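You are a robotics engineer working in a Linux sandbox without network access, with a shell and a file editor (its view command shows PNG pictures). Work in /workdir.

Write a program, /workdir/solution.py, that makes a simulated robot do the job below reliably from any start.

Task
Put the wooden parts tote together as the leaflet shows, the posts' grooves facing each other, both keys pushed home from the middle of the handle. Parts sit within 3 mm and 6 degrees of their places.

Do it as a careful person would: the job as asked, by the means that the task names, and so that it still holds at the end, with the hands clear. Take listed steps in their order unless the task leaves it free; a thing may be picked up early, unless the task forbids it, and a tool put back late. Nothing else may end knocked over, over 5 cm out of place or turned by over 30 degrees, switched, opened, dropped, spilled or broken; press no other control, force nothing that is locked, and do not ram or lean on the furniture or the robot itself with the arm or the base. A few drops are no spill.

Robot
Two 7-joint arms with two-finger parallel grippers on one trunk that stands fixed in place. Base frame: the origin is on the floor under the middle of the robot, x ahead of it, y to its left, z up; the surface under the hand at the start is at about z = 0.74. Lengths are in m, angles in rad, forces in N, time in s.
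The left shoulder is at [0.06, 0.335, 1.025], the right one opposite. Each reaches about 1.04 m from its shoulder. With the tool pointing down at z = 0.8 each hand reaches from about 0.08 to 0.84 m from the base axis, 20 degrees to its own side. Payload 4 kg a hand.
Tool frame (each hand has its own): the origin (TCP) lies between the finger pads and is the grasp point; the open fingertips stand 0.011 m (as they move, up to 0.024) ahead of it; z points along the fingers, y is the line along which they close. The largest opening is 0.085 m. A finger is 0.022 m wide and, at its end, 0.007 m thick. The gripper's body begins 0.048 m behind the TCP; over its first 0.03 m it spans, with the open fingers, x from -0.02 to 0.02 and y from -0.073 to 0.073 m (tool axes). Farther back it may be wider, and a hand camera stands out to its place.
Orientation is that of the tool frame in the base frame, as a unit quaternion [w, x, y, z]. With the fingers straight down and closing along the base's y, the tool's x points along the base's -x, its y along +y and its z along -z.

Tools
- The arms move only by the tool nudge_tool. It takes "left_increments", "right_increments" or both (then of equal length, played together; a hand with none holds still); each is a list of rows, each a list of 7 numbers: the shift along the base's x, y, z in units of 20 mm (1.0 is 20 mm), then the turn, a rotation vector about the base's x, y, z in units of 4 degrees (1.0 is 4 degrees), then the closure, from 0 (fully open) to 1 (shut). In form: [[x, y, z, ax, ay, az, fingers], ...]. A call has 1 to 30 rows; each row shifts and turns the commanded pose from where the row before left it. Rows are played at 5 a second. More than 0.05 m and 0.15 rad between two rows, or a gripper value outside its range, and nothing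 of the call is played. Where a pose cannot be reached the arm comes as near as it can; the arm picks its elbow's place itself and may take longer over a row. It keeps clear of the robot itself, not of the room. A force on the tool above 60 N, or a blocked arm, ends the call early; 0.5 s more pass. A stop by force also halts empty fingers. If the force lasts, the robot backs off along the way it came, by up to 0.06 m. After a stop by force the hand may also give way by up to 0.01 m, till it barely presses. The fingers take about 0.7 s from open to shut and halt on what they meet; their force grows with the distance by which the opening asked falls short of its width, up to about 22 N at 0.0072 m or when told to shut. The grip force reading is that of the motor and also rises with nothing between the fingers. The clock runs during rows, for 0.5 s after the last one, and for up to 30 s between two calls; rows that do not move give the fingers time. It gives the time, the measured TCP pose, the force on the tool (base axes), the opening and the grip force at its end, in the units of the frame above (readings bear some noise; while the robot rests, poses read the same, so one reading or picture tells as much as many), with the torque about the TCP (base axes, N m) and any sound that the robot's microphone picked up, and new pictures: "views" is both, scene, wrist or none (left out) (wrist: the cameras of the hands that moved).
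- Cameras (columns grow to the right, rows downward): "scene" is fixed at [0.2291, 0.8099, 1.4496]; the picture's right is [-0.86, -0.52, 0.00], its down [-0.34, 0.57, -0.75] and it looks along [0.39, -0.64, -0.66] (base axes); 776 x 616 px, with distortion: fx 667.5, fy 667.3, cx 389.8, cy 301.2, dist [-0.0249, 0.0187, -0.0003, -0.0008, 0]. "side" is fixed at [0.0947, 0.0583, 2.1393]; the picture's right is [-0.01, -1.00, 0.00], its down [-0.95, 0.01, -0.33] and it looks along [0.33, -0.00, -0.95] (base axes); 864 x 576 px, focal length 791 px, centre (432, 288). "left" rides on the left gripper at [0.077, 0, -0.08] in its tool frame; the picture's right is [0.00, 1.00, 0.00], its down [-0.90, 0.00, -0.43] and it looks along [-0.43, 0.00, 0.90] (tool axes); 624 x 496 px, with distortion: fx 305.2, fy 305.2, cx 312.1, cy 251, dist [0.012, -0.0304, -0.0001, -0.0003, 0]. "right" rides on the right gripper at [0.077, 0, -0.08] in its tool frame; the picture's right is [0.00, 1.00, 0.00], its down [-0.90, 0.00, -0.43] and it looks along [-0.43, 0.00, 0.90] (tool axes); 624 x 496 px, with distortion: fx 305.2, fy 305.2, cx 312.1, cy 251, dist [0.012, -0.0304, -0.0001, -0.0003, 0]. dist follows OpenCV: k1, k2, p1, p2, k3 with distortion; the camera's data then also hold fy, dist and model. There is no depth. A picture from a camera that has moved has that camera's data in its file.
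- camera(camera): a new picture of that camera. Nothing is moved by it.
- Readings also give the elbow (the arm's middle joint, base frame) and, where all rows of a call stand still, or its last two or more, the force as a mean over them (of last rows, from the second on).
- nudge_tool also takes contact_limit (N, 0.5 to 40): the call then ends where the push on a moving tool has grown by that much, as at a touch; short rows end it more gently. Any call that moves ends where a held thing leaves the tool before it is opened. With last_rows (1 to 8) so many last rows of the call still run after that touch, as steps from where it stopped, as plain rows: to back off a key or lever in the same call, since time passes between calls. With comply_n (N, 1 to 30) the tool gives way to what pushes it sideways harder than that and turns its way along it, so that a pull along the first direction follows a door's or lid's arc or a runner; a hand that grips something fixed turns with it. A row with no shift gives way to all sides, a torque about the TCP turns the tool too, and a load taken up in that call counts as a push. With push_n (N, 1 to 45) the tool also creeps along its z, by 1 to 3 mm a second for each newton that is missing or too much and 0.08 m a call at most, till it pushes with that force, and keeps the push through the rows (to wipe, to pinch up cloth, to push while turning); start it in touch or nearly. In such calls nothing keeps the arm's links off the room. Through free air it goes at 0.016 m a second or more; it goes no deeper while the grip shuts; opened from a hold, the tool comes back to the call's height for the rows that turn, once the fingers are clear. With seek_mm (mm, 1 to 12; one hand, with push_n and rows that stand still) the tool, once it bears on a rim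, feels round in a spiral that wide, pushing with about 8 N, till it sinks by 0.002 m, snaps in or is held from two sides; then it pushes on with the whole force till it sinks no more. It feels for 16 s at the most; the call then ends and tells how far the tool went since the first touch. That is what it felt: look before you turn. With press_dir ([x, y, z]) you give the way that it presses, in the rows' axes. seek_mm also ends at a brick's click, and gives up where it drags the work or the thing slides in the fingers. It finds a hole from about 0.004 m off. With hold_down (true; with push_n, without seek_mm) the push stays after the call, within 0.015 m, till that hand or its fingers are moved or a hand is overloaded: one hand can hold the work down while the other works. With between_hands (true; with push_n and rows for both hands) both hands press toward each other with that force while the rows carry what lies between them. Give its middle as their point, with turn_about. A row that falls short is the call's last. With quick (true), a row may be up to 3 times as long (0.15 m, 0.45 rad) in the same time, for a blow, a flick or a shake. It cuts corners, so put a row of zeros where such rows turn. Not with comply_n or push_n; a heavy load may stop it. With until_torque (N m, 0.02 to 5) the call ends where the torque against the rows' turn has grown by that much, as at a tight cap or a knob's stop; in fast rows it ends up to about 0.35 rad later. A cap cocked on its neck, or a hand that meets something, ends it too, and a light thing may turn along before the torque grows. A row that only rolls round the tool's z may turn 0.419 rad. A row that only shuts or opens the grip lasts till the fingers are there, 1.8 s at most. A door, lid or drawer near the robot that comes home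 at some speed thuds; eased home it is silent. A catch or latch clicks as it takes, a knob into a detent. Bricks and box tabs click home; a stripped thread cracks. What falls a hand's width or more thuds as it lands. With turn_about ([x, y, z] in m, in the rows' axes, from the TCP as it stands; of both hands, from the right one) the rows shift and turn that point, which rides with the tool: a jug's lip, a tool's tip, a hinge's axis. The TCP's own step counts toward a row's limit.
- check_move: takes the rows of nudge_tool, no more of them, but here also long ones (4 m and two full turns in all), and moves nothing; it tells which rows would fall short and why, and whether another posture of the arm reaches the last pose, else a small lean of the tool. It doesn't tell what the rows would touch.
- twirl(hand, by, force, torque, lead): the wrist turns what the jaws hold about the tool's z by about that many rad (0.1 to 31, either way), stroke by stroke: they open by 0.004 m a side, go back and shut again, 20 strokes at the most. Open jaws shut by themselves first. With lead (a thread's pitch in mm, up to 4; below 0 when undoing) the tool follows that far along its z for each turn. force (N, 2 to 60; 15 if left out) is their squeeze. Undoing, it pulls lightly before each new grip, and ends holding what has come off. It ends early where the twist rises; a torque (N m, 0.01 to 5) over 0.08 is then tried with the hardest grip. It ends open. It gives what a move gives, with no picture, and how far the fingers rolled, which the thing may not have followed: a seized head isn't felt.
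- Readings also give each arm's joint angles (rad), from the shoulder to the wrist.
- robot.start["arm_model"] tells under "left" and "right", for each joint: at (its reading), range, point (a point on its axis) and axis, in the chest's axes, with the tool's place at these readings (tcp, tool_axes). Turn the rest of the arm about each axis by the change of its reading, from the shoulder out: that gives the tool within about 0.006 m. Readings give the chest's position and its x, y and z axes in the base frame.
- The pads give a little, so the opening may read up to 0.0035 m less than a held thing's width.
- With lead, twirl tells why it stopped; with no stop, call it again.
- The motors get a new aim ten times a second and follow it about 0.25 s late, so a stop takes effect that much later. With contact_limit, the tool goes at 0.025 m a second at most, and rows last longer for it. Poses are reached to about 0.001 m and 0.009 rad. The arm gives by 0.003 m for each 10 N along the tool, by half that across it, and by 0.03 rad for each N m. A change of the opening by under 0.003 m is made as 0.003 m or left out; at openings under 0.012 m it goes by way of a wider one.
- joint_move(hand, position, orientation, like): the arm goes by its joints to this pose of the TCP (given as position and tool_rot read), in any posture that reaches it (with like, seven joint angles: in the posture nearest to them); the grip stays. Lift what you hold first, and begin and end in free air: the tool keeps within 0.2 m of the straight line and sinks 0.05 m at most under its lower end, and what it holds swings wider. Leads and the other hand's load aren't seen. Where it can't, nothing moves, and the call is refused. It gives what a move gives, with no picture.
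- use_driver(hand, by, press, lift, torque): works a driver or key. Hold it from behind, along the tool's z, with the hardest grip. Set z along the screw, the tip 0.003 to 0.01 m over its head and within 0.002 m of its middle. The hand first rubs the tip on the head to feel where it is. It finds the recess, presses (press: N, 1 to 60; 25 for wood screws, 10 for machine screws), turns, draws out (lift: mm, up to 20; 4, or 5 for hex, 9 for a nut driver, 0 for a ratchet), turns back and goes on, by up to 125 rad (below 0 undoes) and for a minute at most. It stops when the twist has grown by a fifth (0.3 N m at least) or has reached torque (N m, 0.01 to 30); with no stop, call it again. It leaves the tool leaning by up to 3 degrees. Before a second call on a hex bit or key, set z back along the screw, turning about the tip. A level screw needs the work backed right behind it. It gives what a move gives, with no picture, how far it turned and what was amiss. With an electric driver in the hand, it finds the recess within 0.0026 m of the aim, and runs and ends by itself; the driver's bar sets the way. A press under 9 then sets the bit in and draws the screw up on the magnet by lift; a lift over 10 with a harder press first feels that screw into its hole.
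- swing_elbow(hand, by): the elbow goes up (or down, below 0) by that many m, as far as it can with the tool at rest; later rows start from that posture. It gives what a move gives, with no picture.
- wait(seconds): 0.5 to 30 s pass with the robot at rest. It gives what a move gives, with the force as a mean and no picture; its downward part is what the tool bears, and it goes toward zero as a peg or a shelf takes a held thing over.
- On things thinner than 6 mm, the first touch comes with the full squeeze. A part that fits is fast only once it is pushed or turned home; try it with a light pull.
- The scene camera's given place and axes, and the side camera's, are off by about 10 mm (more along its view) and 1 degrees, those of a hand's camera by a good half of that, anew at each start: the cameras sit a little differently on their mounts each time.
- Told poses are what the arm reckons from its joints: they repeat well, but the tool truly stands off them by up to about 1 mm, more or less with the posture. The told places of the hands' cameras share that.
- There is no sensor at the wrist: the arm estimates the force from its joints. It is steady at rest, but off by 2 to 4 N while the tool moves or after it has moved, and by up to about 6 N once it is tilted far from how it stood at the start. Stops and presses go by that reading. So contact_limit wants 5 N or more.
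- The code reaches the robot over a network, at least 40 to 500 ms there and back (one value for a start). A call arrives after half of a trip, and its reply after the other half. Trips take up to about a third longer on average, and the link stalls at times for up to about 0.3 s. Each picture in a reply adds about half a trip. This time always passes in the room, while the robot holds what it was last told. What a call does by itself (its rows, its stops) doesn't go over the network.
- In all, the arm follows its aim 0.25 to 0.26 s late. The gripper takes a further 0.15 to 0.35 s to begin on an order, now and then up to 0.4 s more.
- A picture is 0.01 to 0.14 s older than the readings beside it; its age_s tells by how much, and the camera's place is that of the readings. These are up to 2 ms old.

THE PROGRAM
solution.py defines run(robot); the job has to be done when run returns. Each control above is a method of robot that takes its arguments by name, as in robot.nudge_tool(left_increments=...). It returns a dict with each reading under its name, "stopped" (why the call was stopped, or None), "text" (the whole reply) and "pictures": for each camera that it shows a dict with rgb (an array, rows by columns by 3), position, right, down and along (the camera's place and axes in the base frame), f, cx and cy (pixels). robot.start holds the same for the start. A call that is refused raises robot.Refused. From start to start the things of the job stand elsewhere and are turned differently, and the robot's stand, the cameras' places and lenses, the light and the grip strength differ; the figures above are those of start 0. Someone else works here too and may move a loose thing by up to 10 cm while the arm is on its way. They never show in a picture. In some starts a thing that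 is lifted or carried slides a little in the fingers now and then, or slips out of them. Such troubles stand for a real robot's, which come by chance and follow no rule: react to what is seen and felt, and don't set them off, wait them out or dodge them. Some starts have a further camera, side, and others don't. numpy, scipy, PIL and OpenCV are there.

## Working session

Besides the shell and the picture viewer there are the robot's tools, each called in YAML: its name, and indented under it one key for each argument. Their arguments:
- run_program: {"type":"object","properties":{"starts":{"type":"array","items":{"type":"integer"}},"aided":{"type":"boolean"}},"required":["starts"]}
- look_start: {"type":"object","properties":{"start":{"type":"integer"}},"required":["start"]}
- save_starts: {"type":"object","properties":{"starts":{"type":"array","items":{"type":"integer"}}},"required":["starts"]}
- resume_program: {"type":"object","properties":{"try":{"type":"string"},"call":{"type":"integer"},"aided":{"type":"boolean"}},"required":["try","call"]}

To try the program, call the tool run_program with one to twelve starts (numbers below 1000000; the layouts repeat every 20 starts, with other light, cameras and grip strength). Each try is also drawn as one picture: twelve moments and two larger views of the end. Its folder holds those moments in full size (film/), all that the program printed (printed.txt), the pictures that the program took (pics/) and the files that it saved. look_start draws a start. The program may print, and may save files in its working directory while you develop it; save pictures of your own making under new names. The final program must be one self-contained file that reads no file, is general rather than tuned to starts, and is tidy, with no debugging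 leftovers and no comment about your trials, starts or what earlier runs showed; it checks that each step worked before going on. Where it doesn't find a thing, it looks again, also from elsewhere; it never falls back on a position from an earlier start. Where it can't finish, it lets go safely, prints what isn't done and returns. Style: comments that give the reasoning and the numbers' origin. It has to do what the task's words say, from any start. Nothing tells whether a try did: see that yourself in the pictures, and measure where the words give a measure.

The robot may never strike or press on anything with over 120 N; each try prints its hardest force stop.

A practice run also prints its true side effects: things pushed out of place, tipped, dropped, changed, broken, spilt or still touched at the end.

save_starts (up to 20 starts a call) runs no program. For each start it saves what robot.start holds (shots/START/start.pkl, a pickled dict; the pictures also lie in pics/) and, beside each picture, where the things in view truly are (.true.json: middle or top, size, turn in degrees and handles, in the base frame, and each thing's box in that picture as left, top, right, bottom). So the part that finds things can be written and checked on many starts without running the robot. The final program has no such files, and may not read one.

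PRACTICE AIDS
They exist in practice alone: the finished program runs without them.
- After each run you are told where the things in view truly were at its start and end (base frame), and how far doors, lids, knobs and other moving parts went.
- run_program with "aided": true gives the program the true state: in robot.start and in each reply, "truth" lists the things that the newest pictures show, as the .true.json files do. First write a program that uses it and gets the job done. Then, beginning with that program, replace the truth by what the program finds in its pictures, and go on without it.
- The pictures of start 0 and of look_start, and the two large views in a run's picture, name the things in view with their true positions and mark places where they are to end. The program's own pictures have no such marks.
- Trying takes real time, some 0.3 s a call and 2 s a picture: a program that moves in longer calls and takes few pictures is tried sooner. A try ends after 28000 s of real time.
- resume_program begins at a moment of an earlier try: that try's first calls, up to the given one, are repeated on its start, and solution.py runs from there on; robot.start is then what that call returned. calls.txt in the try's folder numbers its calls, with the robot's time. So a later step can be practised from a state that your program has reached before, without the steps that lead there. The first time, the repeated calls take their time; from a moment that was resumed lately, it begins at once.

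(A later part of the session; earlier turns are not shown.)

```bash
cd /workdir; cat src/20_vision.py
```

```text
# ---------------------------------------------------------------- seeing
# A colour is judged by its tint, (log R/G, log B/G), which shade hardly changes.  These are
# the kit's tints under a neutral light, in the order PALE, WALNUT, BLUE, MAT, UNKNOWN.

TINTS = np.array([[0.09, -0.21], [0.26, -0.26], [-0.49, 0.27], [-0.32, -0.09], [0, 0]])
MARK_ERROR = 0.6      # px; neighbouring marks err alike, so each counts as no better than this


def tint_of(rgb):
    logs = np.log(rgb + 10.)
    return logs[..., ::2] - logs[..., 1:2]


def sample(image, pixels, how=cv2.INTER_LINEAR):
    """The image's values at an n x m array of pixels."""
    return cv2.remap(image, np.float32(pixels), None, how, borderMode=cv2.BORDER_REPLICATE)


def cast(shape, rays):
    """Where rays (x, y, 1) from the origin first meet a shape: depth, block (-1: none), normal."""
    z = shape.corners[..., 2]
    flat = shape.corners[..., :2] / np.maximum(z, 1)[..., None]
    straddles = (z.min(1) < 1)[:, None]
    low, high = np.where(straddles, -9, flat.min(1)), np.where(straddles, 9, flat.max(1))
    near = np.tile(z.max(1) > 1, (len(rays), 1))
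    for k in range(2):
        near &= (rays[:, k, None] > low[:, k]) & (rays[:, k, None] < high[:, k])
    i, j = np.nonzero(near)
    faces = shape.faces[j]
    rate = np.einsum('nfk,nk->nf', faces[..., :3], rays[i]) + 1e-12
    crossing = -faces[..., 3] / rate
    entries = np.where(rate < 0, crossing, 0)
    enter = entries.max(1)
    hits = np.flatnonzero((enter > 0) & (enter < np.where(rate > 0, crossing, np.inf).min(1)))
    hits = hits[np.argsort(enter[hits])]
    met, first = np.unique(i[hits], return_index=True)
    hits = hits[first]
    depth, block, normal = np.full(len(rays), 1e6), np.full(len(rays), -1), np.zeros((len(rays), 3))
    depth[met], block[met], normal[met] = enter[hits], j[hits], faces[hits, entries[hits].argmax(1), :3]
    return depth, block, normal


class View:
    """A picture, the chain of links that places its camera, and the hands' shapes at that moment."""

    def __init__(self, picture, hands, *links):
        self.picture, self.hands, self.links = picture, hands, links
        self.size = np.array(picture['rgb'].shape[1::-1])
        self.focal = np.array([picture['f'], picture.get('fy', picture['f'])])
        self.centre = np.array([picture['cx'], picture['cy']])
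        self.lens = np.array(picture.get('dist', np.zeros(5)), float)

    @property
    def pose(self):
        return chained(self.links)

    def rgb(self):
        return cv2.GaussianBlur(np.float32(self.picture['rgb']), (0, 0), 0.6)

    def colours(self):
        """Which of the kit's colours each pixel has.  The mat serves to take out the light's cast."""
        rgb = cv2.GaussianBlur(self.rgb, (0, 0), 0.6)
        tint = tint_of(rgb)
        on_mat = norm(tint - TINTS[MAT], axis=2) < 0.12
        if on_mat.mean() > 0.02:
            tint -= np.median(tint[on_mat], axis=0) - TINTS[MAT]
        red, blue = tint[..., 0], tint[..., 1]
        # Pale wood turns yellow-brown in the shade, but never as red as walnut.
        walnut = (red > 0.1) & (red < 0.5) & (red + 0.5 * blue > 0.06) & (blue > -0.45)
        pale = (red > 0) & (blue < -0.11) | (rgb[..., 0] > 245)
        return np.select([(red < -0.2) & (blue > 0.12), (red < -0.14) & (blue < 0.04), walnut, pale],
                         [BLUE, MAT, WALNUT, PALE], UNKNOWN)

    def project(self, points):
        """Pixels of points in the camera's frame.  The lens model only holds inside the
        picture, so it is cut off at the corners' radius."""
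        x, y = np.moveaxis(points[..., :2] / np.maximum(points[..., 2:], 1), -1, 0)
        k1, k2, p1, p2, k3 = self.lens
        r = np.minimum(x * x + y * y, 2)
        gain = 1 + r * (k1 + r * (k2 + r * k3))
        return np.stack([x * gain + 2 * p1 * x * y + p2 * (r + 2 * x * x),
                         y * gain + 2 * p2 * x * y + p1 * (r + 2 * y * y)], -1) * self.focal + self.centre

    def rays(self, pixels):
        rays = np.c_[(pixels - self.centre) / self.focal, np.ones(len(pixels))]
        for _ in range(4):
            rays[:, :2] += (pixels - self.project(rays)) / self.focal
        return rays

    def on_plane(self, pixels, z):
        """Where the pixels' rays meet a level plane."""
        rays = self.rays(pixels) @ self.pose[:3, :3].T
        return self.pose[:3, 3] + rays * ((z - self.pose[2, 3]) / np.minimum(rays[:, 2:], -1e-3))

    def shows(self, pixels, margin=4):
        return ((pixels > margin) & (pixels < self.size - 1 - margin)).all(-1)

    def scene(self, things):
        """All solids in the camera's frame, and each block's owner: a thing's number, the next
        number for the hands, and, in a last entry that stands for no block, -1."""
        shapes = [thing.solid for thing in things] + [self.hands]
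        owners = np.repeat(np.arange(len(shapes)), [len(shape.faces) for shape in shapes])
        return join(*shapes).at(inv(self.pose)), np.r_[owners, -1]


def leverage(links, points, pull, columns):
    """How far points that ride on a chain move along `pull` per unit of each free link's slack."""
    slopes, pivot = np.zeros((len(points), 6 * len(columns))), SAME
    for link in links:
        pivot = pivot @ link.pose
        if link in columns:
            slopes[:, columns[link]] = np.c_[pull @ pivot[:3, :3], np.cross(points - pivot[:3, 3], pull) @ pivot[:3, :3]]
    return slopes


def unknowns(links):
    """For the links that have play: their columns in the equations, and how firmly each unknown is held."""
    links = [link for link in dict.fromkeys(links) if link.play.any()]
    columns = {link: slice(6 * k, 6 * k + 6) for k, link in enumerate(links)}
    return columns, np.concatenate([np.maximum(link.play, 1e-6) ** -2 for link in links])


class Marks:
    """Points, about 5 px apart, along those edges of the things (or of one of them) that a view should show."""

    def __init__(self, view, things, only=None):
        self.view, self.things = view, things
        scene, owners = view.scene(things)
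        edge_owner = np.repeat(np.arange(len(things)), [len(thing.kind.shape.edges) for thing in things])
        start, span = scene.edges[:, 0], scene.edges[:, 1] - scene.edges[:, 0]
        nearest = np.maximum(norm(start + span / 2, axis=1) - norm(span, axis=1) / 3, 60)
        across = norm(np.cross(span, unit(start + span / 2)), axis=1)
        counts = np.clip(across * view.focal[0] / nearest / 5, 1, 80).astype(int)
        if only:
            counts[edge_owner != things.index(only)] = 0
        edge = np.repeat(np.arange(len(counts)), counts)
        share = (np.arange(len(edge)) - np.repeat(np.cumsum(counts) - counts, counts) + 0.5) / counts[edge]
        points = start[edge] + span[edge] * share[:, None]
        keep = np.flatnonzero((points[:, 2] > 20) & view.shows(view.project(points)))
        keep = keep[cast(scene, points[keep] / points[keep, 2:])[0] > points[keep, 2] - 0.3]
        edge, share = edge[keep], share[keep]
        self.owner = edge_owner[edge]
        ends = np.concatenate([thing.kind.shape.edges for thing in things])[edge]
        self.local = ends[:, 0] + (ends[:, 1] - ends[:, 0]) * share[:, None]
        self.direction = unit(ends[:, 1] - ends[:, 0])
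        self.locate()

        # What lies to either side says how plain the edge will be, and which way its tint changes.
        colours = np.array([thing.kind.colour for thing in things] + [UNKNOWN, UNKNOWN])
        (depth0, block0, face0), (depth1, block1, face1) = (
            cast(scene, view.rays(self.pixels + 0.7 * side * self.normals)) for side in (-1, 1))
        colour0, colour1 = colours[owners[block0]], colours[owners[block1]]
        self.step = unit(TINTS[colour1] - TINTS[colour0]) * ((colour0 != UNKNOWN) & (colour1 != UNKNOWN))[:, None]
        self.weight = np.select([colour0 != colour1, (face0 * face1).sum(1) < 0.9, abs(depth0 - depth1) > 4],
                                [1, 0.6, 0.3], 0)

        # Edges less than 3 px apart run together in the picture; only the plainest is to be trusted.
        i, j = cKDTree(self.pixels).query_pairs(5, output_type='ndarray').T
        gap = abs(((self.pixels[i] - self.pixels[j]) * self.normals[i]).sum(1))
        rivals = (abs((self.normals[i] * self.normals[j]).sum(1)) > 0.9) & (gap > 0.4) & (gap < 3)
        i, j = np.r_[i[rivals], j[rivals]], np.r_[j[rivals], i[rivals]]
        self.weight[i[self.weight[j] >= self.weight[i]]] *= 0.15

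    def locate(self):
        """Brings the marks' points (in the camera's frame), pixels and normals up to date."""
        to_camera = inv(self.view.pose)
        poses = np.array([to_camera @ thing.pose for thing in self.things])[self.owner]
        self.points = np.einsum('nij,nj->ni', poses[:, :3, :3], self.local) + poses[:, :3, 3]
        self.pixels = self.view.project(self.points)
        ahead = self.view.project(self.points + 0.1 * np.einsum('nij,nj->ni', poses[:, :3, :3], self.direction))
        self.normals = unit(ahead - self.pixels)[:, ::-1] * (-1, 1)

    def slopes(self, columns):
        """How many pixels each mark moves along its normal per unit of each unknown."""
        eye = self.view.pose
        pull = np.stack([((self.view.project(self.points + 0.01 * axis) - self.pixels) * self.normals).sum(1)
                         for axis in (X, Y, Z)], 1)
        pull, points = 100 * pull @ eye[:3, :3].T, carry(eye, self.points)
        slopes = -leverage(self.view.links, points, pull, columns)
        for k in np.unique(self.owner):
            rows = self.owner == k
            slopes[rows] += leverage(self.things[k].links, points[rows], pull[rows], columns)
        return slopes

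    def profiles(self, reach):
        """Along each mark's normal, every half pixel: the offset, the picture's slope, and its
        contrast where the slope has a peak.  A tint that changes the wrong way (a shadow, say) counts less."""
        steps = np.arange(-reach - 2, reach + 2.01, 0.5)
        spots = self.pixels[:, None] + steps[:, None] * self.normals[:, None]
        aside = 1.5 * self.normals[:, None, ::-1] * (-1, 1)
        rgb = sum(sample(self.view.rgb, spots + s * aside, cv2.INTER_CUBIC) for s in (-1, 0, 1)).clip(0) / 3
        slope = norm(rgb[:, 4:-2] - rgb[:, 2:-4], axis=2)
        contrast = slope / (rgb[:, 3:-3].mean(2) + 40)
        tints = tint_of(rgb)
        agrees = ((tints[:, 6:] - tints[:, :-6]) * self.step[:, None]).sum(2)
        contrast *= np.where(self.step.any(1)[:, None], np.clip(0.3 + agrees / 0.1, 0.15, 1), 1)
        contrast[:, 1:-1] *= (slope[:, 1:-1] >= slope[:, :-2]) & (slope[:, 1:-1] > slope[:, 2:])
        contrast[:, [0, -1]] = 0
        return steps[3:-3], slope, contrast

    def measure(self, reach):
        """For each mark, how far along its normal the picture's edge lies, and how plain it is."""
        steps, slope, contrast = self.profiles(reach)
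        rows = np.arange(len(slope))
        best = (np.sqrt(contrast) * np.exp(-(steps / reach) ** 2))[:, 1:-1].argmax(1) + 1
        before, at, after = (slope[rows, best + k] for k in (-1, 0, 1))
        offset = steps[best] + 0.25 * np.clip((before - after) / np.minimum(before - 2 * at + after, -1e-6), -1, 1)
        return offset, plainness(contrast[rows, best])

    def found(self):
        """For each mark, how surely the picture has an edge within a pixel of it."""
        self.locate()
        offset, plain = self.measure(1.5)
        return np.minimum(2 * plain, 1) * (abs(offset) < 1)


def plainness(contrast):
    """From 0 to 1.  The cameras' grain alone gives contrasts of up to about 0.03."""
    return np.clip((contrast - 0.03) / 0.1, 0, 1)


def marks_in(views, things, only=None):
    return [marks for marks in (Marks(view, things, only) for view in views) if len(marks.owner)]


Support = namedtuple('Support', 'found expected')


def support(all_marks, things):
    """For each thing, the weight of its marks that have an edge under them, and that of all."""
    tally = np.zeros((len(things), 2))
    for marks in all_marks:
        np.add.at(tally, marks.owner, np.c_[marks.found() * marks.weight, marks.weight])
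    return {thing: Support(*row) for thing, row in zip(things, tally)}


def fit(views, things, reaches=(4, 3, 2, 1.5), only=None, links=None):
    """Sets the links' slack so that the things' edges fall on the pictures', looking for each within a
    shrinking reach (px).  All links with play take part, unless one thing or some links are named.
    Returns the support."""
    #DEV record_fit(views, things, reaches, only)
    columns, firmness = unknowns(links or ([only.own] if only else [link for item in (*views, *things) for link in item.links]))
    for k, reach in enumerate(reaches):
        if k % 2 == 0:
            all_marks = marks_in(views, things, only)
        if not all_marks:
            break
        rows = []
        for marks in all_marks:
            marks.locate()
            rows.append((*marks.measure(reach), marks.weight, marks.slopes(columns)))
        offset, plain, weight, slopes = map(np.concatenate, zip(*rows))
        slack = np.concatenate([link.slack for link in columns])
        change = np.zeros(len(slack))
        for _ in range(4):
            trust = plain * weight / MARK_ERROR ** 2 / (1 + ((offset - slopes @ change) / (reach / 3)) ** 2)
            change = np.linalg.solve(slopes.T @ (slopes * trust[:, None]) + np.diag(firmness),
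                                     slopes.T @ (trust * offset) - firmness * slack)
        for link, own in columns.items():
            link.slack = link.slack + change[own]
    return support(all_marks, things)


def vote(views, things, thing, moves):
    """Which of many moves of a thing's own link (rows of six numbers) lays the most of its marks on
    edges.  This reaches much farther than a fit.  Returns the move and its gain over staying."""
    reach = 45
    columns, _ = unknowns([thing.own])
    moves = np.r_[np.zeros((1, 6)), moves]
    score = np.zeros(len(moves))
    for marks in marks_in(views, things, thing):
        steps, _, contrast = marks.profiles(reach)
        merit = np.float32(plainness(contrast) * marks.weight[:, None])
        merit = cv2.GaussianBlur(cv2.dilate(merit, np.ones((1, 5))), (5, 1), 1)
        spot = np.rint(np.float32(2 * marks.slopes(columns)) @ np.float32(moves.T)).astype(int) + len(steps) // 2
        score += np.take_along_axis(merit, spot.clip(0, len(steps) - 1), 1).sum(0)
    return moves[score.argmax()], score.max() - score[0]


@functools.cache
def bare_mat():
    """The board from above, 4 mm to a pixel and the kit's origin in the middle: 1 where the mat is bare."""
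    image = np.zeros((256, 256), np.float32)
    covers = [FIXTURES.shape, BASE.shape] + [kind.shape.at(shift(x, y, z)) for kind, x, y, z, _ in RACKED]
    for shape, value in [(GREEN_MAT.shape, 1)] + [(shape, 0) for shape in covers]:
        for corners in shape.corners:
            cv2.fillConvexPoly(image, cv2.convexHull(np.int32(np.rint(corners[:, :2] / 4 + 127.5))), value)
    return cv2.GaussianBlur(image, (0, 0), 1.2)


def find_board(view, yaws):
    """The kit's pose by one view, and the area of green (mm2) that bears it out.  Whatever is green
    lies on the mat's own plane, so the green pixels are laid on that plane and the bare mat
    is slid over them."""
    z, corner, size = TABLE_Z + BOARD, np.array([-350, -1100]), (460, 550)
    ground = np.stack(np.meshgrid(*(4. * np.arange(n) for n in size), [z]), -1)[:, :, 0] + (*corner, 0)
    points = carry(inv(view.pose), ground)
    pixels = view.project(points)
    green = sample(np.float32(view.colours == MAT), pixels) * (view.shows(pixels) & (points[..., 2] > 0))
    best = 0, SAME
    for yaw in yaws:
        pattern = cv2.warpAffine(bare_mat(), cv2.getRotationMatrix2D((127.5, 127.5), -yaw, 1), (256, 256))
        _, area, _, place = cv2.minMaxLoc(cv2.matchTemplate(np.float32(green), pattern, cv2.TM_CCORR))
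        if 16 * area > best[0]:
            best = 16 * area, shift(*(corner + 4 * (np.array(place) + 127.5)), z) @ turn(Z, yaw)
    return best[::-1]
```

```bash
cd /workdir; cat src/30_arm.py src/40_cell.py
```

```text
# ---------------------------------------------------------------- the arms

UPPER_ARM, FOREARM, WRIST = 420.8, 314.3, 310     # from the arm model; the last is wrist to TCP
LONGEST = 729                                     # shoulder to wrist, with the elbow still bent by 15 degrees
ARM_PLAY = (0.5, 0.5, 0.5, 0.12, 0.12, 0.12)      # how far the tool truly stands off its reading
ROW_MM, ROW_DEGREES = 20, 4                       # the units of nudge_tool's rows
LIMBS = [prism([circle(0, 0, 130)], -60, length + 60) for length in (UPPER_ARM, FOREARM)] + [
    prism([circle(0, 0, 110)], -50, 90)]


def angle_about(axis, a, b):
    return np.degrees(np.arctan2((np.cross(a, b) * axis).sum(-1), (a * b).sum(-1)))


def wrist_angles(tools, forearm):
    """The wrist's bend and the last joint's roll (0: the camera on the side away from the forearm)."""
    hinge = unit(np.cross(forearm, tools[..., :3, 2]))
    bend = np.degrees(np.arccos(np.clip((unit(forearm) * tools[..., :3, 2]).sum(-1), -1, 1)))
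    return hinge, bend, angle_about(tools[..., :3, 2], hinge, -tools[..., :3, 1])


Posture = namedtuple('Posture', 'elbow wrist span twist bend roll')


class Hand:
    """One arm: its readings, its reach, and the calls that move it."""

    def __init__(self, name, cell):
        self.name, self.cell = name, cell
        start = cell.robot.start
        shoulder = np.array(start['arm_model'][name]['point'][1]) @ start['chest axes']
        self.shoulder = 1000 * (shoulder + start['chest position'])
        self.picture = start['pictures'][name]
        self.mount = Link(CAMERA, (6, 6, 6, 0.7, 0.7, 0.7))     # the camera's stated uncertainty
        self.link, self.load = Link(SAME), None
        self.read(start)
        self.aim, self.closure = self.tool, 0

    def read(self, reply):
        w, x, y, z = reply[self.name + '_tool_rot']
        self.tool = shift(*1000 * np.array(reply[self.name + '_position']))
        self.tool[:3, :3] = Rotation.from_quat((x, y, z, w)).as_matrix()
        self.elbow = 1000 * np.array(reply[self.name + '_elbow'])
        self.gap = 1000 * reply[self.name + '_finger_gap']
        self.force = np.array(reply[self.name + '_contact_force'])
        # Views keep the link of their moment, so each reading gets a new one.
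        slack, self.link = self.link.slack, Link(self.tool, ARM_PLAY)
        self.link.slack = slack
        if self.load:
            self.load.links = (self.link, *self.load.links[1:])

    def reading_for(self, now, then):
        """The tool reading at which something that rides on the tool goes from one pose to another."""
        return then @ inv(now) @ self.tool

    @property
    def shape(self):
        return hand_shape(round(self.gap)).at(self.link.pose)

    def body(self, tool=None):
        """The whole arm, as it stands or as it would at a tool pose."""
        tool, elbow = (self.tool, self.elbow) if tool is None else (tool, self.posture(tool).elbow)
        joints = self.shoulder, elbow, carry(tool, -WRIST * Z), tool[:3, 3]
        side = np.cross(joints[2] - joints[0], Z)
        return join(hand_shape(round(self.gap)).at(tool),
                    *(limb.at(frame(a, side, b - a)) for limb, a, b in zip(LIMBS, joints, joints[1:])))

    # ---- reach

    def posture(self, tools):
        """The arm's posture, with the elbow straight up, for one tool pose or an array of them."""
        wrist = tools[..., :3, 3] - WRIST * tools[..., :3, 2]
        span = norm(wrist - self.shoulder, axis=-1, keepdims=True)
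        out = (wrist - self.shoulder) / span
        along = (UPPER_ARM ** 2 - FOREARM ** 2 + span ** 2) / (2 * span)
        level = unit(np.cross(Z, out))
        elbow = self.shoulder + along * out + np.sqrt(np.maximum(UPPER_ARM ** 2 - along ** 2, 0)) * np.cross(out, level)
        hinge, bend, roll = wrist_angles(tools, wrist - elbow)
        return Posture(elbow, wrist, span[..., 0], angle_about(unit(wrist - elbow), level, hinge), bend, roll)

    def strain(self, tools):
        """0 for an easy pose, more toward the limits, and endless beyond them.  The joints end at a bend
        of 117 and a roll of 175 degrees; near a bend of 0 the wrist would have to flip."""
        p = self.posture(tools)
        share = np.stack([(p.span - 680) / (LONGEST - 680), (400 - p.span) / 100, (abs(p.roll) - 120) / 42,
                          (p.bend - 95) / 18, (40 - p.bend) / 20, (abs(p.twist) - 70) / 50], -1).clip(0)
        return np.where(share.max(-1) > 1, np.inf, (share ** 2).sum(-1))

    def leaned(self, tool, longest=LONGEST - 6):
        """The pose itself, or where that is too far, the least tilt of it that brings the wrist in reach."""
        back, home = -tool[:3, 2], self.shoulder - tool[:3, 3]
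        allowed = (WRIST ** 2 + home @ home - longest ** 2) / (2 * WRIST * norm(home))
        excess = np.arccos(np.clip(back @ unit(home), -1, 1)) - np.arccos(np.clip(allowed, -1, 1))
        return turn(np.cross(back, home), np.degrees(excess), tool[:3, 3]) @ tool if excess > 0 else tool

    def roll_now(self):
        return wrist_angles(self.tool, carry(self.tool, -WRIST * Z) - self.elbow)[2]

    def can_follow(self, tools, roll):
        """Whether the arm gets through these poses from the given roll, without winding past its stop.
        It may begin outside the limits, as long as it gets no worse."""
        p = self.posture(np.array(tools))
        rolls = np.unwrap(np.r_[roll, p.roll], period=360)[1:]
        limits = ((p.span, LONGEST), (-p.span, -300), (abs(rolls), 166), (p.bend, 114), (-p.bend, -15), (abs(p.twist), 125))
        return abs(rolls[-1]) < 175 and all(values.max() <= max(limit, values[0] + 3) for values, limit in limits)

    def arm_clearance(self, tools, obstacles):
        """How near the limbs' surfaces come to a shape; they are up to 60 mm thick about their axes."""
        p = self.posture(np.array(tools))
        ends = np.broadcast_to(self.shoulder, p.elbow.shape), p.elbow, p.wrist, p.wrist + 70 * np.array(tools)[:, :3, 2]
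        axes = np.concatenate([np.linspace(a, b, 7)[2:] for a, b in zip(ends, ends[1:])]).reshape(-1, 3)
        return obstacles.distance(axes, 100).min() - 60

    # ---- moving

    def play(self, tools, gap=None, **options):
        """Takes the tool through the poses.  Returns why it was stopped, or None."""
        if gap is not None:
            self.closure = float(np.clip(1 - gap / WIDEST, 0, 1))
        poses = [self.aim]
        for tool in tools:
            poses += line(poses[-1], tool, 36, 8)
        rows = [[*(b[:3, 3] - a[:3, 3]) / ROW_MM, *np.degrees(untwist(b @ inv(a))[3:]) / ROW_DEGREES, self.closure]
                for a, b in zip(poses, poses[1:])]
        stopped = None
        for k in range(0, len(rows), 30):
            stopped = self.cell.call('nudge_tool', **{self.name + '_increments': np.array(rows[k:k + 30]).tolist()}, **options)
            if stopped:
                break
        # The rows go on from the commanded pose, which no reading tells.  The joints stick and slip
        # about it by some 0.3 mm, so it is tracked as a running mean of the readings.
        length, degrees = apart(poses[-1], self.tool)
        lost = stopped or length > 2.5 or degrees > 1 or 'push_n' in options
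        self.aim = self.tool if lost else poses[-1] @ twist(0.35 * untwist(inv(poses[-1]) @ self.tool))
        #DEV log('   play', self.name, len(rows), options or '', 'err', (self.tool - poses[-1])[:3, 3].round(1), round(degrees, 2), 'F', self.force, 'gap', round(self.gap, 1), 'swivel', round(self.swivel()), 'roll', round(self.roll_now()), stopped or '', level=2)
        return stopped

    def move(self, *tools, **options):
        """As play, with a last row at rest, in which the arm catches up."""
        return self.play([*tools, tools[-1]], **options)

    def set_gap(self, gap):
        self.play([self.aim], gap=gap)

    def swivel(self):
        """How far the elbow stands from straight up, in degrees about the line to the wrist."""
        p = self.posture(self.tool)
        out = unit(p.wrist - self.shoulder)
        return angle_about(out, np.cross(out, Z), np.cross(out, self.elbow - self.shoulder))

    def raise_elbow(self):
        """The room's wall is near, and the arm itself doesn't keep clear of it."""
        lift = self.posture(self.tool).elbow[2] - self.elbow[2]
        if abs(self.swivel()) > 22 and lift > 8:
            self.cell.call('swing_elbow', hand=self.name, by=float(lift) / 1000)
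            self.aim = self.tool
            #DEV log('   raised elbow', self.name, round(lift), 'swivel', round(self.swivel()), level=2)


def turnings(start, goal):
    """Ways from one orientation to another, each as its angle and a function of the progress: spinning
    about the vertical or about the tool, the short or the long way round."""
    a, b = Rotation.from_matrix(start[:3, :3]), Rotation.from_matrix(goal[:3, :3])
    about_z = Rotation.from_rotvec
    for upright in (True, False):
        x, y, z, w = (b * a.inv() if upright else a.inv() * b).as_quat(canonical=True)
        short = 2 * np.arctan2(z, w)
        for spin in (short, short - np.copysign(2 * np.pi, short)):
            rest = (about_z(-spin * Z) * b * a.inv() if upright else a.inv() * b * about_z(-spin * Z)).as_rotvec()

            def at(t, upright=upright, spin=spin, rest=rest):
                spun, tilted = about_z(np.outer(t, spin * Z)), Rotation.from_rotvec(np.outer(t, rest))
                return (spun * tilted * a if upright else a * tilted * spun).as_matrix()
            yield np.degrees(np.hypot(spin, norm(rest))), at


def routes(hand, start, goal):
    """Paths to try, the plainest first: up, across while turning, and down; then the same by way of a
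    point nearer the shoulder or to either side."""
    top = max(start[2, 3], goal[2, 3])
    middle = (start[:3, 3] + goal[:3, 3]) / 2
    inward = unit((hand.shoulder - middle) * (1, 1, 0))
    detours = [0 * X, 120 * inward, 240 * inward, 140 * np.cross(Z, inward), -140 * np.cross(Z, inward), -120 * inward]
    longest = max(LONGEST - 12, *hand.posture(np.array([start, goal])).span)
    for detour, rise in itertools.product(detours, (None, 0, 40, 80, 130, 190, 260)):
        a, b = (start, goal) if rise is None else (shift(z=top + rise - pose[2, 3]) @ pose for pose in (start, goal))
        corners = np.array([a[:3, 3], (a[:3, 3] + b[:3, 3]) / 2 + detour, b[:3, 3]])
        for degrees, orientation in turnings(start, goal):
            n = int(max(norm(np.diff(corners, axis=0), axis=1).sum() / 28, degrees / 7)) + 2
            t = np.linspace(0, 1, n)
            across = np.tile(SAME, (n, 1, 1))
            across[:, :3, :3] = orientation(t)
            across[:, :3, 3] = np.transpose([np.interp(t, (0, 0.5, 1), c) for c in corners.T])
            path = [start] + line(start, a)[:-1] + list(across) + line(b, goal)
            yield [hand.leaned(tool, longest) for tool in path]


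# ---------------------------------------------------------------- the robot at the board

RACK_PLAY = (0.5, 1, 0.1, 0.1, 0.4, 0.4)      # how loosely a rack holds a part
BASE_PLAY = (0.7, 0.7, 0, 0, 0, 0.3)          # the stops leave the base 1 mm each way
ROUTE_MARGIN = 15                             # the arm cuts corners a little, and lags behind its aim
CHEST = box(0, 0, 380, 1000, 600, 1000)       # what is carried is kept this far from the robot's trunk


class Cell:
    """The two hands and all that is known of the things on the board."""

    def __init__(self, robot):
        self.robot = robot
        self.hands = [Hand(name, self) for name in ('left', 'right')]
        self.kit = Link(SAME)
        self.base = Thing(BASE, self.kit, Link(SAME, BASE_PLAY))
        self.parts = [Thing(kind, self.kit, Link(shift(x, y, z), RACK_PLAY)) for kind, x, y, z, _ in RACKED]
        self.board = [Thing(GREEN_MAT, self.kit), Thing(FIXTURES, self.kit), self.base]

    @property
    def things(self):
        return self.board + self.parts

    def other(self, hand):
        return self.hands[hand is self.hands[0]]

    def call(self, control, **arguments):
        """Uses one of the robot's controls and takes in its readings.  Returns why it stopped, or None."""
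        try:
            reply = getattr(self.robot, control)(**arguments)
        except self.robot.Refused as refusal:
            raise Trouble(f'{control} was refused: {refusal}') from refusal
        for hand in self.hands:
            hand.read(reply)
        return reply['stopped']

    def blockers(self):
        """The hands as they hide things from the cameras, a little too large to be on the safe side."""
        return join(*(hand.shape for hand in self.hands)).grown(2)

    def look(self, *hands):
        for hand in hands:
            hand.picture = self.robot.camera(camera=hand.name)['pictures'][hand.name]
        return [View(hand.picture, self.blockers(), hand.link, hand.mount) for hand in hands]

    # ---- getting about

    def obstacles(self, *left_out):
        """All that stands still: the room, the robot's trunk, and the things that no hand holds."""
        held = [hand.load for hand in self.hands]
        return join(ROOM.at(self.kit.pose), CHEST,
                    *(thing.solid for thing in self.things if thing not in left_out and thing not in held))

    def other_arm(self, hand):
        """The other arm, with room for the distance that the robot itself keeps between its arms."""
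        other = self.other(hand)
        return join(other.body().grown(15), *([other.load.solid] if other.load else []))

    def in_hand(self, hand, gap=None):
        shape = hand_shape(round(hand.gap if gap is None else gap))
        return join(shape, hand.load.solid.at(inv(hand.link.pose))) if hand.load else shape

    @staticmethod
    def is_clear(hand, shape, tools, obstacles, margin, arm_margin=10):
        """Whether a shape on the tool keeps a margin (one for all poses, or one each), and the arm its own."""
        margins = np.broadcast_to(margin, len(tools))
        # A coarse pass, from the path's middle outward, finds most collisions early.
        order = sorted(range(len(tools)), key=lambda k: (k % 6 > 0, abs(2 * k - len(tools))))
        return (hand.arm_clearance(tools, obstacles) >= arm_margin
                and all(clearance(shape, tools[k], obstacles, margins[k]) >= margins[k] for k in order))

    def route(self, hand, shape, start, goal, obstacles, roll):
        """A clear path, or None.  Straight above its ends it may be as tight as the ends themselves are."""
        tight = [clearance(shape, end, obstacles, ROUTE_MARGIN + 2) - 2 for end in (start, goal)]
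        arm_margin = min(10, hand.arm_clearance([start, goal], obstacles) - 5)
        for path in routes(hand, start, goal):
            if hand.can_follow(path, roll):
                tools = [tool for a, b in zip(path, path[1:]) for tool in line(a, b, 15, 4)]
                margins = [max(min(ROUTE_MARGIN, *(least + 0.2 * norm((tool - end)[:2, 3]) + 20 * norm((tool - end)[:3, :3])
                                                   for least, end in zip(tight, (start, goal)))), 0.2) for tool in tools]
                if self.is_clear(hand, shape, tools, obstacles, margins, arm_margin):
                    return path[1:]
        return None

    def travel(self, hand, goal, gap=None, onward=()):
        """Takes a hand to a pose through free air.  If the other arm stands in the way, or where the
        hand is to go afterwards, that one is parked first."""
        if gap is not None and abs(gap - hand.gap) > 3:
            hand.set_gap(gap)
        hand.raise_elbow()
        shape, path = self.in_hand(hand), None
        if self.is_clear(hand, shape, [goal, *onward], self.other_arm(hand), ROUTE_MARGIN):
            path = self.route(hand, shape, hand.tool, goal, join(self.obstacles(), self.other_arm(hand)), hand.roll_now())
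        if not path and not self.is_parked(self.other(hand)):
            self.park(self.other(hand))
            path = self.route(hand, shape, hand.tool, goal, join(self.obstacles(), self.other_arm(hand)), hand.roll_now())
        self.follow(hand, path)

    def follow(self, hand, path):
        if not path:
            raise Trouble(f'the {hand.name} hand has no clear way')
        stopped = hand.move(*path)
        hand.link.slack = np.zeros(6)
        if stopped:
            raise Trouble(stopped)
        if apart(hand.tool, path[-1])[0] > 4 or apart(hand.tool, path[-1])[1] > 2:
            hand.raise_elbow()
            if hand.move(path[-1]) or apart(hand.tool, path[-1])[0] > 4:
                raise Trouble(f'the {hand.name} hand fell short')
        hand.raise_elbow()

    @staticmethod
    def parking(hand):
        """In front of the hand's own shoulder, well above the tallest part, the camera outward."""
        side = np.sign(hand.shoulder[1])
        return frame((400, 400 * side, TABLE_Z + 330), -X * side, -Z)

    def is_parked(self, hand):
        return apart(hand.tool, self.parking(hand))[0] < 10

    def park(self, hand):
        if not self.is_parked(hand):
            hand.raise_elbow()
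            obstacles = join(self.obstacles(), self.other_arm(hand))
            self.follow(hand, self.route(hand, self.in_hand(hand), hand.tool, self.parking(hand), obstacles, hand.roll_now()))

    def vantages(self, hand, target, distances, elevations, margin=18, keep_free=()):
        """Tool poses, the easiest first, that are in reach, keep clear, and have the camera on a point.
        The point comes 8 degrees above the picture's middle, away from the fingers."""
        tools, bearings = [], []
        for bearing, elevation, distance, roll in itertools.product(range(0, 360, 30), elevations, distances, range(0, 360, 90)):
            out = carry(turn(Z, bearing) @ turn(Y, -elevation), X)
            camera = frame(target + distance * out, carry(turn(Z, bearing), X), -out) @ turn(Z, roll) @ turn(X, -8)
            tools.append(camera @ inv(hand.mount.pose))
            bearings.append((bearing, elevation))
        strains = hand.strain(np.array(tools))
        obstacles = join(self.obstacles(), self.other_arm(hand), *keep_free)
        served = set()
        for k in np.argsort(strains + 0.002 * norm(np.array(tools)[:, :3, 3] - target, axis=1), kind='stable'):
            if strains[k] < 1.2 and bearings[k] not in served and self.is_clear(
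                    hand, self.in_hand(hand), [tools[k]], obstacles, margin):
                served.add(bearings[k])
                yield tools[k]

    def try_travel(self, hand, goals):
        """Goes to the first of the poses that has a clear way with the other arm where it is."""
        hand.raise_elbow()
        obstacles = join(self.obstacles(), self.other_arm(hand))
        for goal in itertools.islice(goals, 6):
            path = self.route(hand, self.in_hand(hand), hand.tool, goal, obstacles, hand.roll_now())
            if path:
                self.follow(hand, path)
                return True
        return False

    # ---- the first look

    def rough_board(self):
        """The board to about 20 mm, from the cameras' stated places; the hands' are the better ones."""
        for attempt in range(2):
            found = []
            for name in ('left', 'right', 'scene'):
                picture = self.robot.camera(camera=name)['pictures'][name] if attempt else self.robot.start['pictures'][name]
                eye = frame(1000 * np.array(picture['position']), picture['down'], picture['along'])
                found.append(find_board(View(picture, None, Link(eye)), range(-40, 41, 2)))
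            # A third of the mat, or 70000 mm2, leaves no doubt.
            pose, area = next((f for f in found if f[1] > 70000), max(found, key=lambda f: f[1]))
            if area > 30000:
                return pose
            for hand in self.hands:
                hand.move(shift(z=100) @ hand.tool)
        raise Trouble('the board was not found')

    def survey(self):
        """Finds the board, and where each camera truly sits on its hand, from views that differ
        as much as may be in their turn; then which way the posts' grooves face."""
        self.kit.set(self.rough_board())
        for hand in self.hands:
            hand.raise_elbow()
        views = []
        for hand in self.hands:
            self.park(self.other(hand))
            side, taken = np.sign(hand.shoulder[1]), []
            for spot in ((-100, 270 * side, 40), (-40, 150 * side, 20), (-100, 270 * side, 40), (0, 60 * side, 20)):
                goals = list(self.vantages(hand, carry(self.kit.pose, spot), (270, 330), (50, 70), 45))
                goals.sort(key=lambda goal: -min([apart(goal, tool)[1] for tool in taken] + [90])
                           + 20 * hand.strain(goal) + 0.1 * apart(goal, hand.tool)[1])
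                if self.try_travel(hand, goals):
                    taken.append(hand.tool)
                    views += self.look(hand)
        self.calibrate(views)
        self.read_grooves(views)

    def calibrate(self, views):
        # First each view is let loose to find the kit by itself; then the arms' readings are believed again,
        # and what is left over is the cameras' mounts and the kit's place.
        steady = [thing for thing in self.things if thing.kind is not POST]
        for view in views:
            seen, _ = find_board(view, np.degrees(untwist(self.kit.pose)[5]) + np.arange(-4, 5))
            arm = view.links[0]
            arm.set(arm.home, (30, 30, 30, 3, 3, 3))
            arm.slack = untwist(inv(arm.home) @ self.kit.pose @ inv(seen) @ arm.home)
            fit([view], self.things, (10, 8, 6, 4, 3, 2), links=[arm])
        good = []
        for view in views:
            found, expected = np.sum([support(marks_in([view], self.things), self.things)[t] for t in steady], 0)
            #DEV log('view', round(found), round(expected), view.links[0].slack.round(3))
            if found > 0.6 * expected and found > 100:
                good.append(view)
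                view.links[0].play = Link(SAME, ARM_PLAY).play
        if any(sum(view.links[1] is hand.mount for view in good) < 2 for hand in self.hands):
            raise Trouble('the cameras could not be calibrated on the kit')
        self.kit.set(self.kit.pose, (30, 30, 1, 0.05, 0.05, 3))
        fit(good, self.things, (3, 3, 3, 2, 2, 1.5))
        views[:] = good
        #DEV log('kit', untwist(self.kit.pose).round(3), *[(h.name, h.mount.slack[:3].round(2), np.degrees(h.mount.slack[3:]).round(2)) for h in self.hands])
        #DEV log('arm slack', np.array([np.r_[v.links[0].slack[:3], np.degrees(v.links[0].slack[3:])] for v in good]).round(2))
        for link in [self.kit] + [hand.mount for hand in self.hands]:
            link.set(link.pose)
        for hand in self.hands:
            hand.link.slack = np.zeros(6)

    def read_grooves(self, views, *posts):
        """Turns each post to the quarter at which the views show the most of its edges and miss the fewest."""
        for post in posts or [part for part in self.parts if part.kind is POST]:
            home, merits = post.own.home, []
            for quarter in range(4):
                post.own.home = home @ turn(Z, 90 * quarter)
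                found, expected = support(marks_in(views, self.things, post), self.things)[post]
                merits.append(found - 1.5 * (expected - found))
            post.own.home = home @ turn(Z, 90 * np.argmax(merits))
            post.own.slack = np.zeros(6)
            #DEV log('grooves', np.round(merits), round(np.degrees(untwist(post.own.home)[5])))
```

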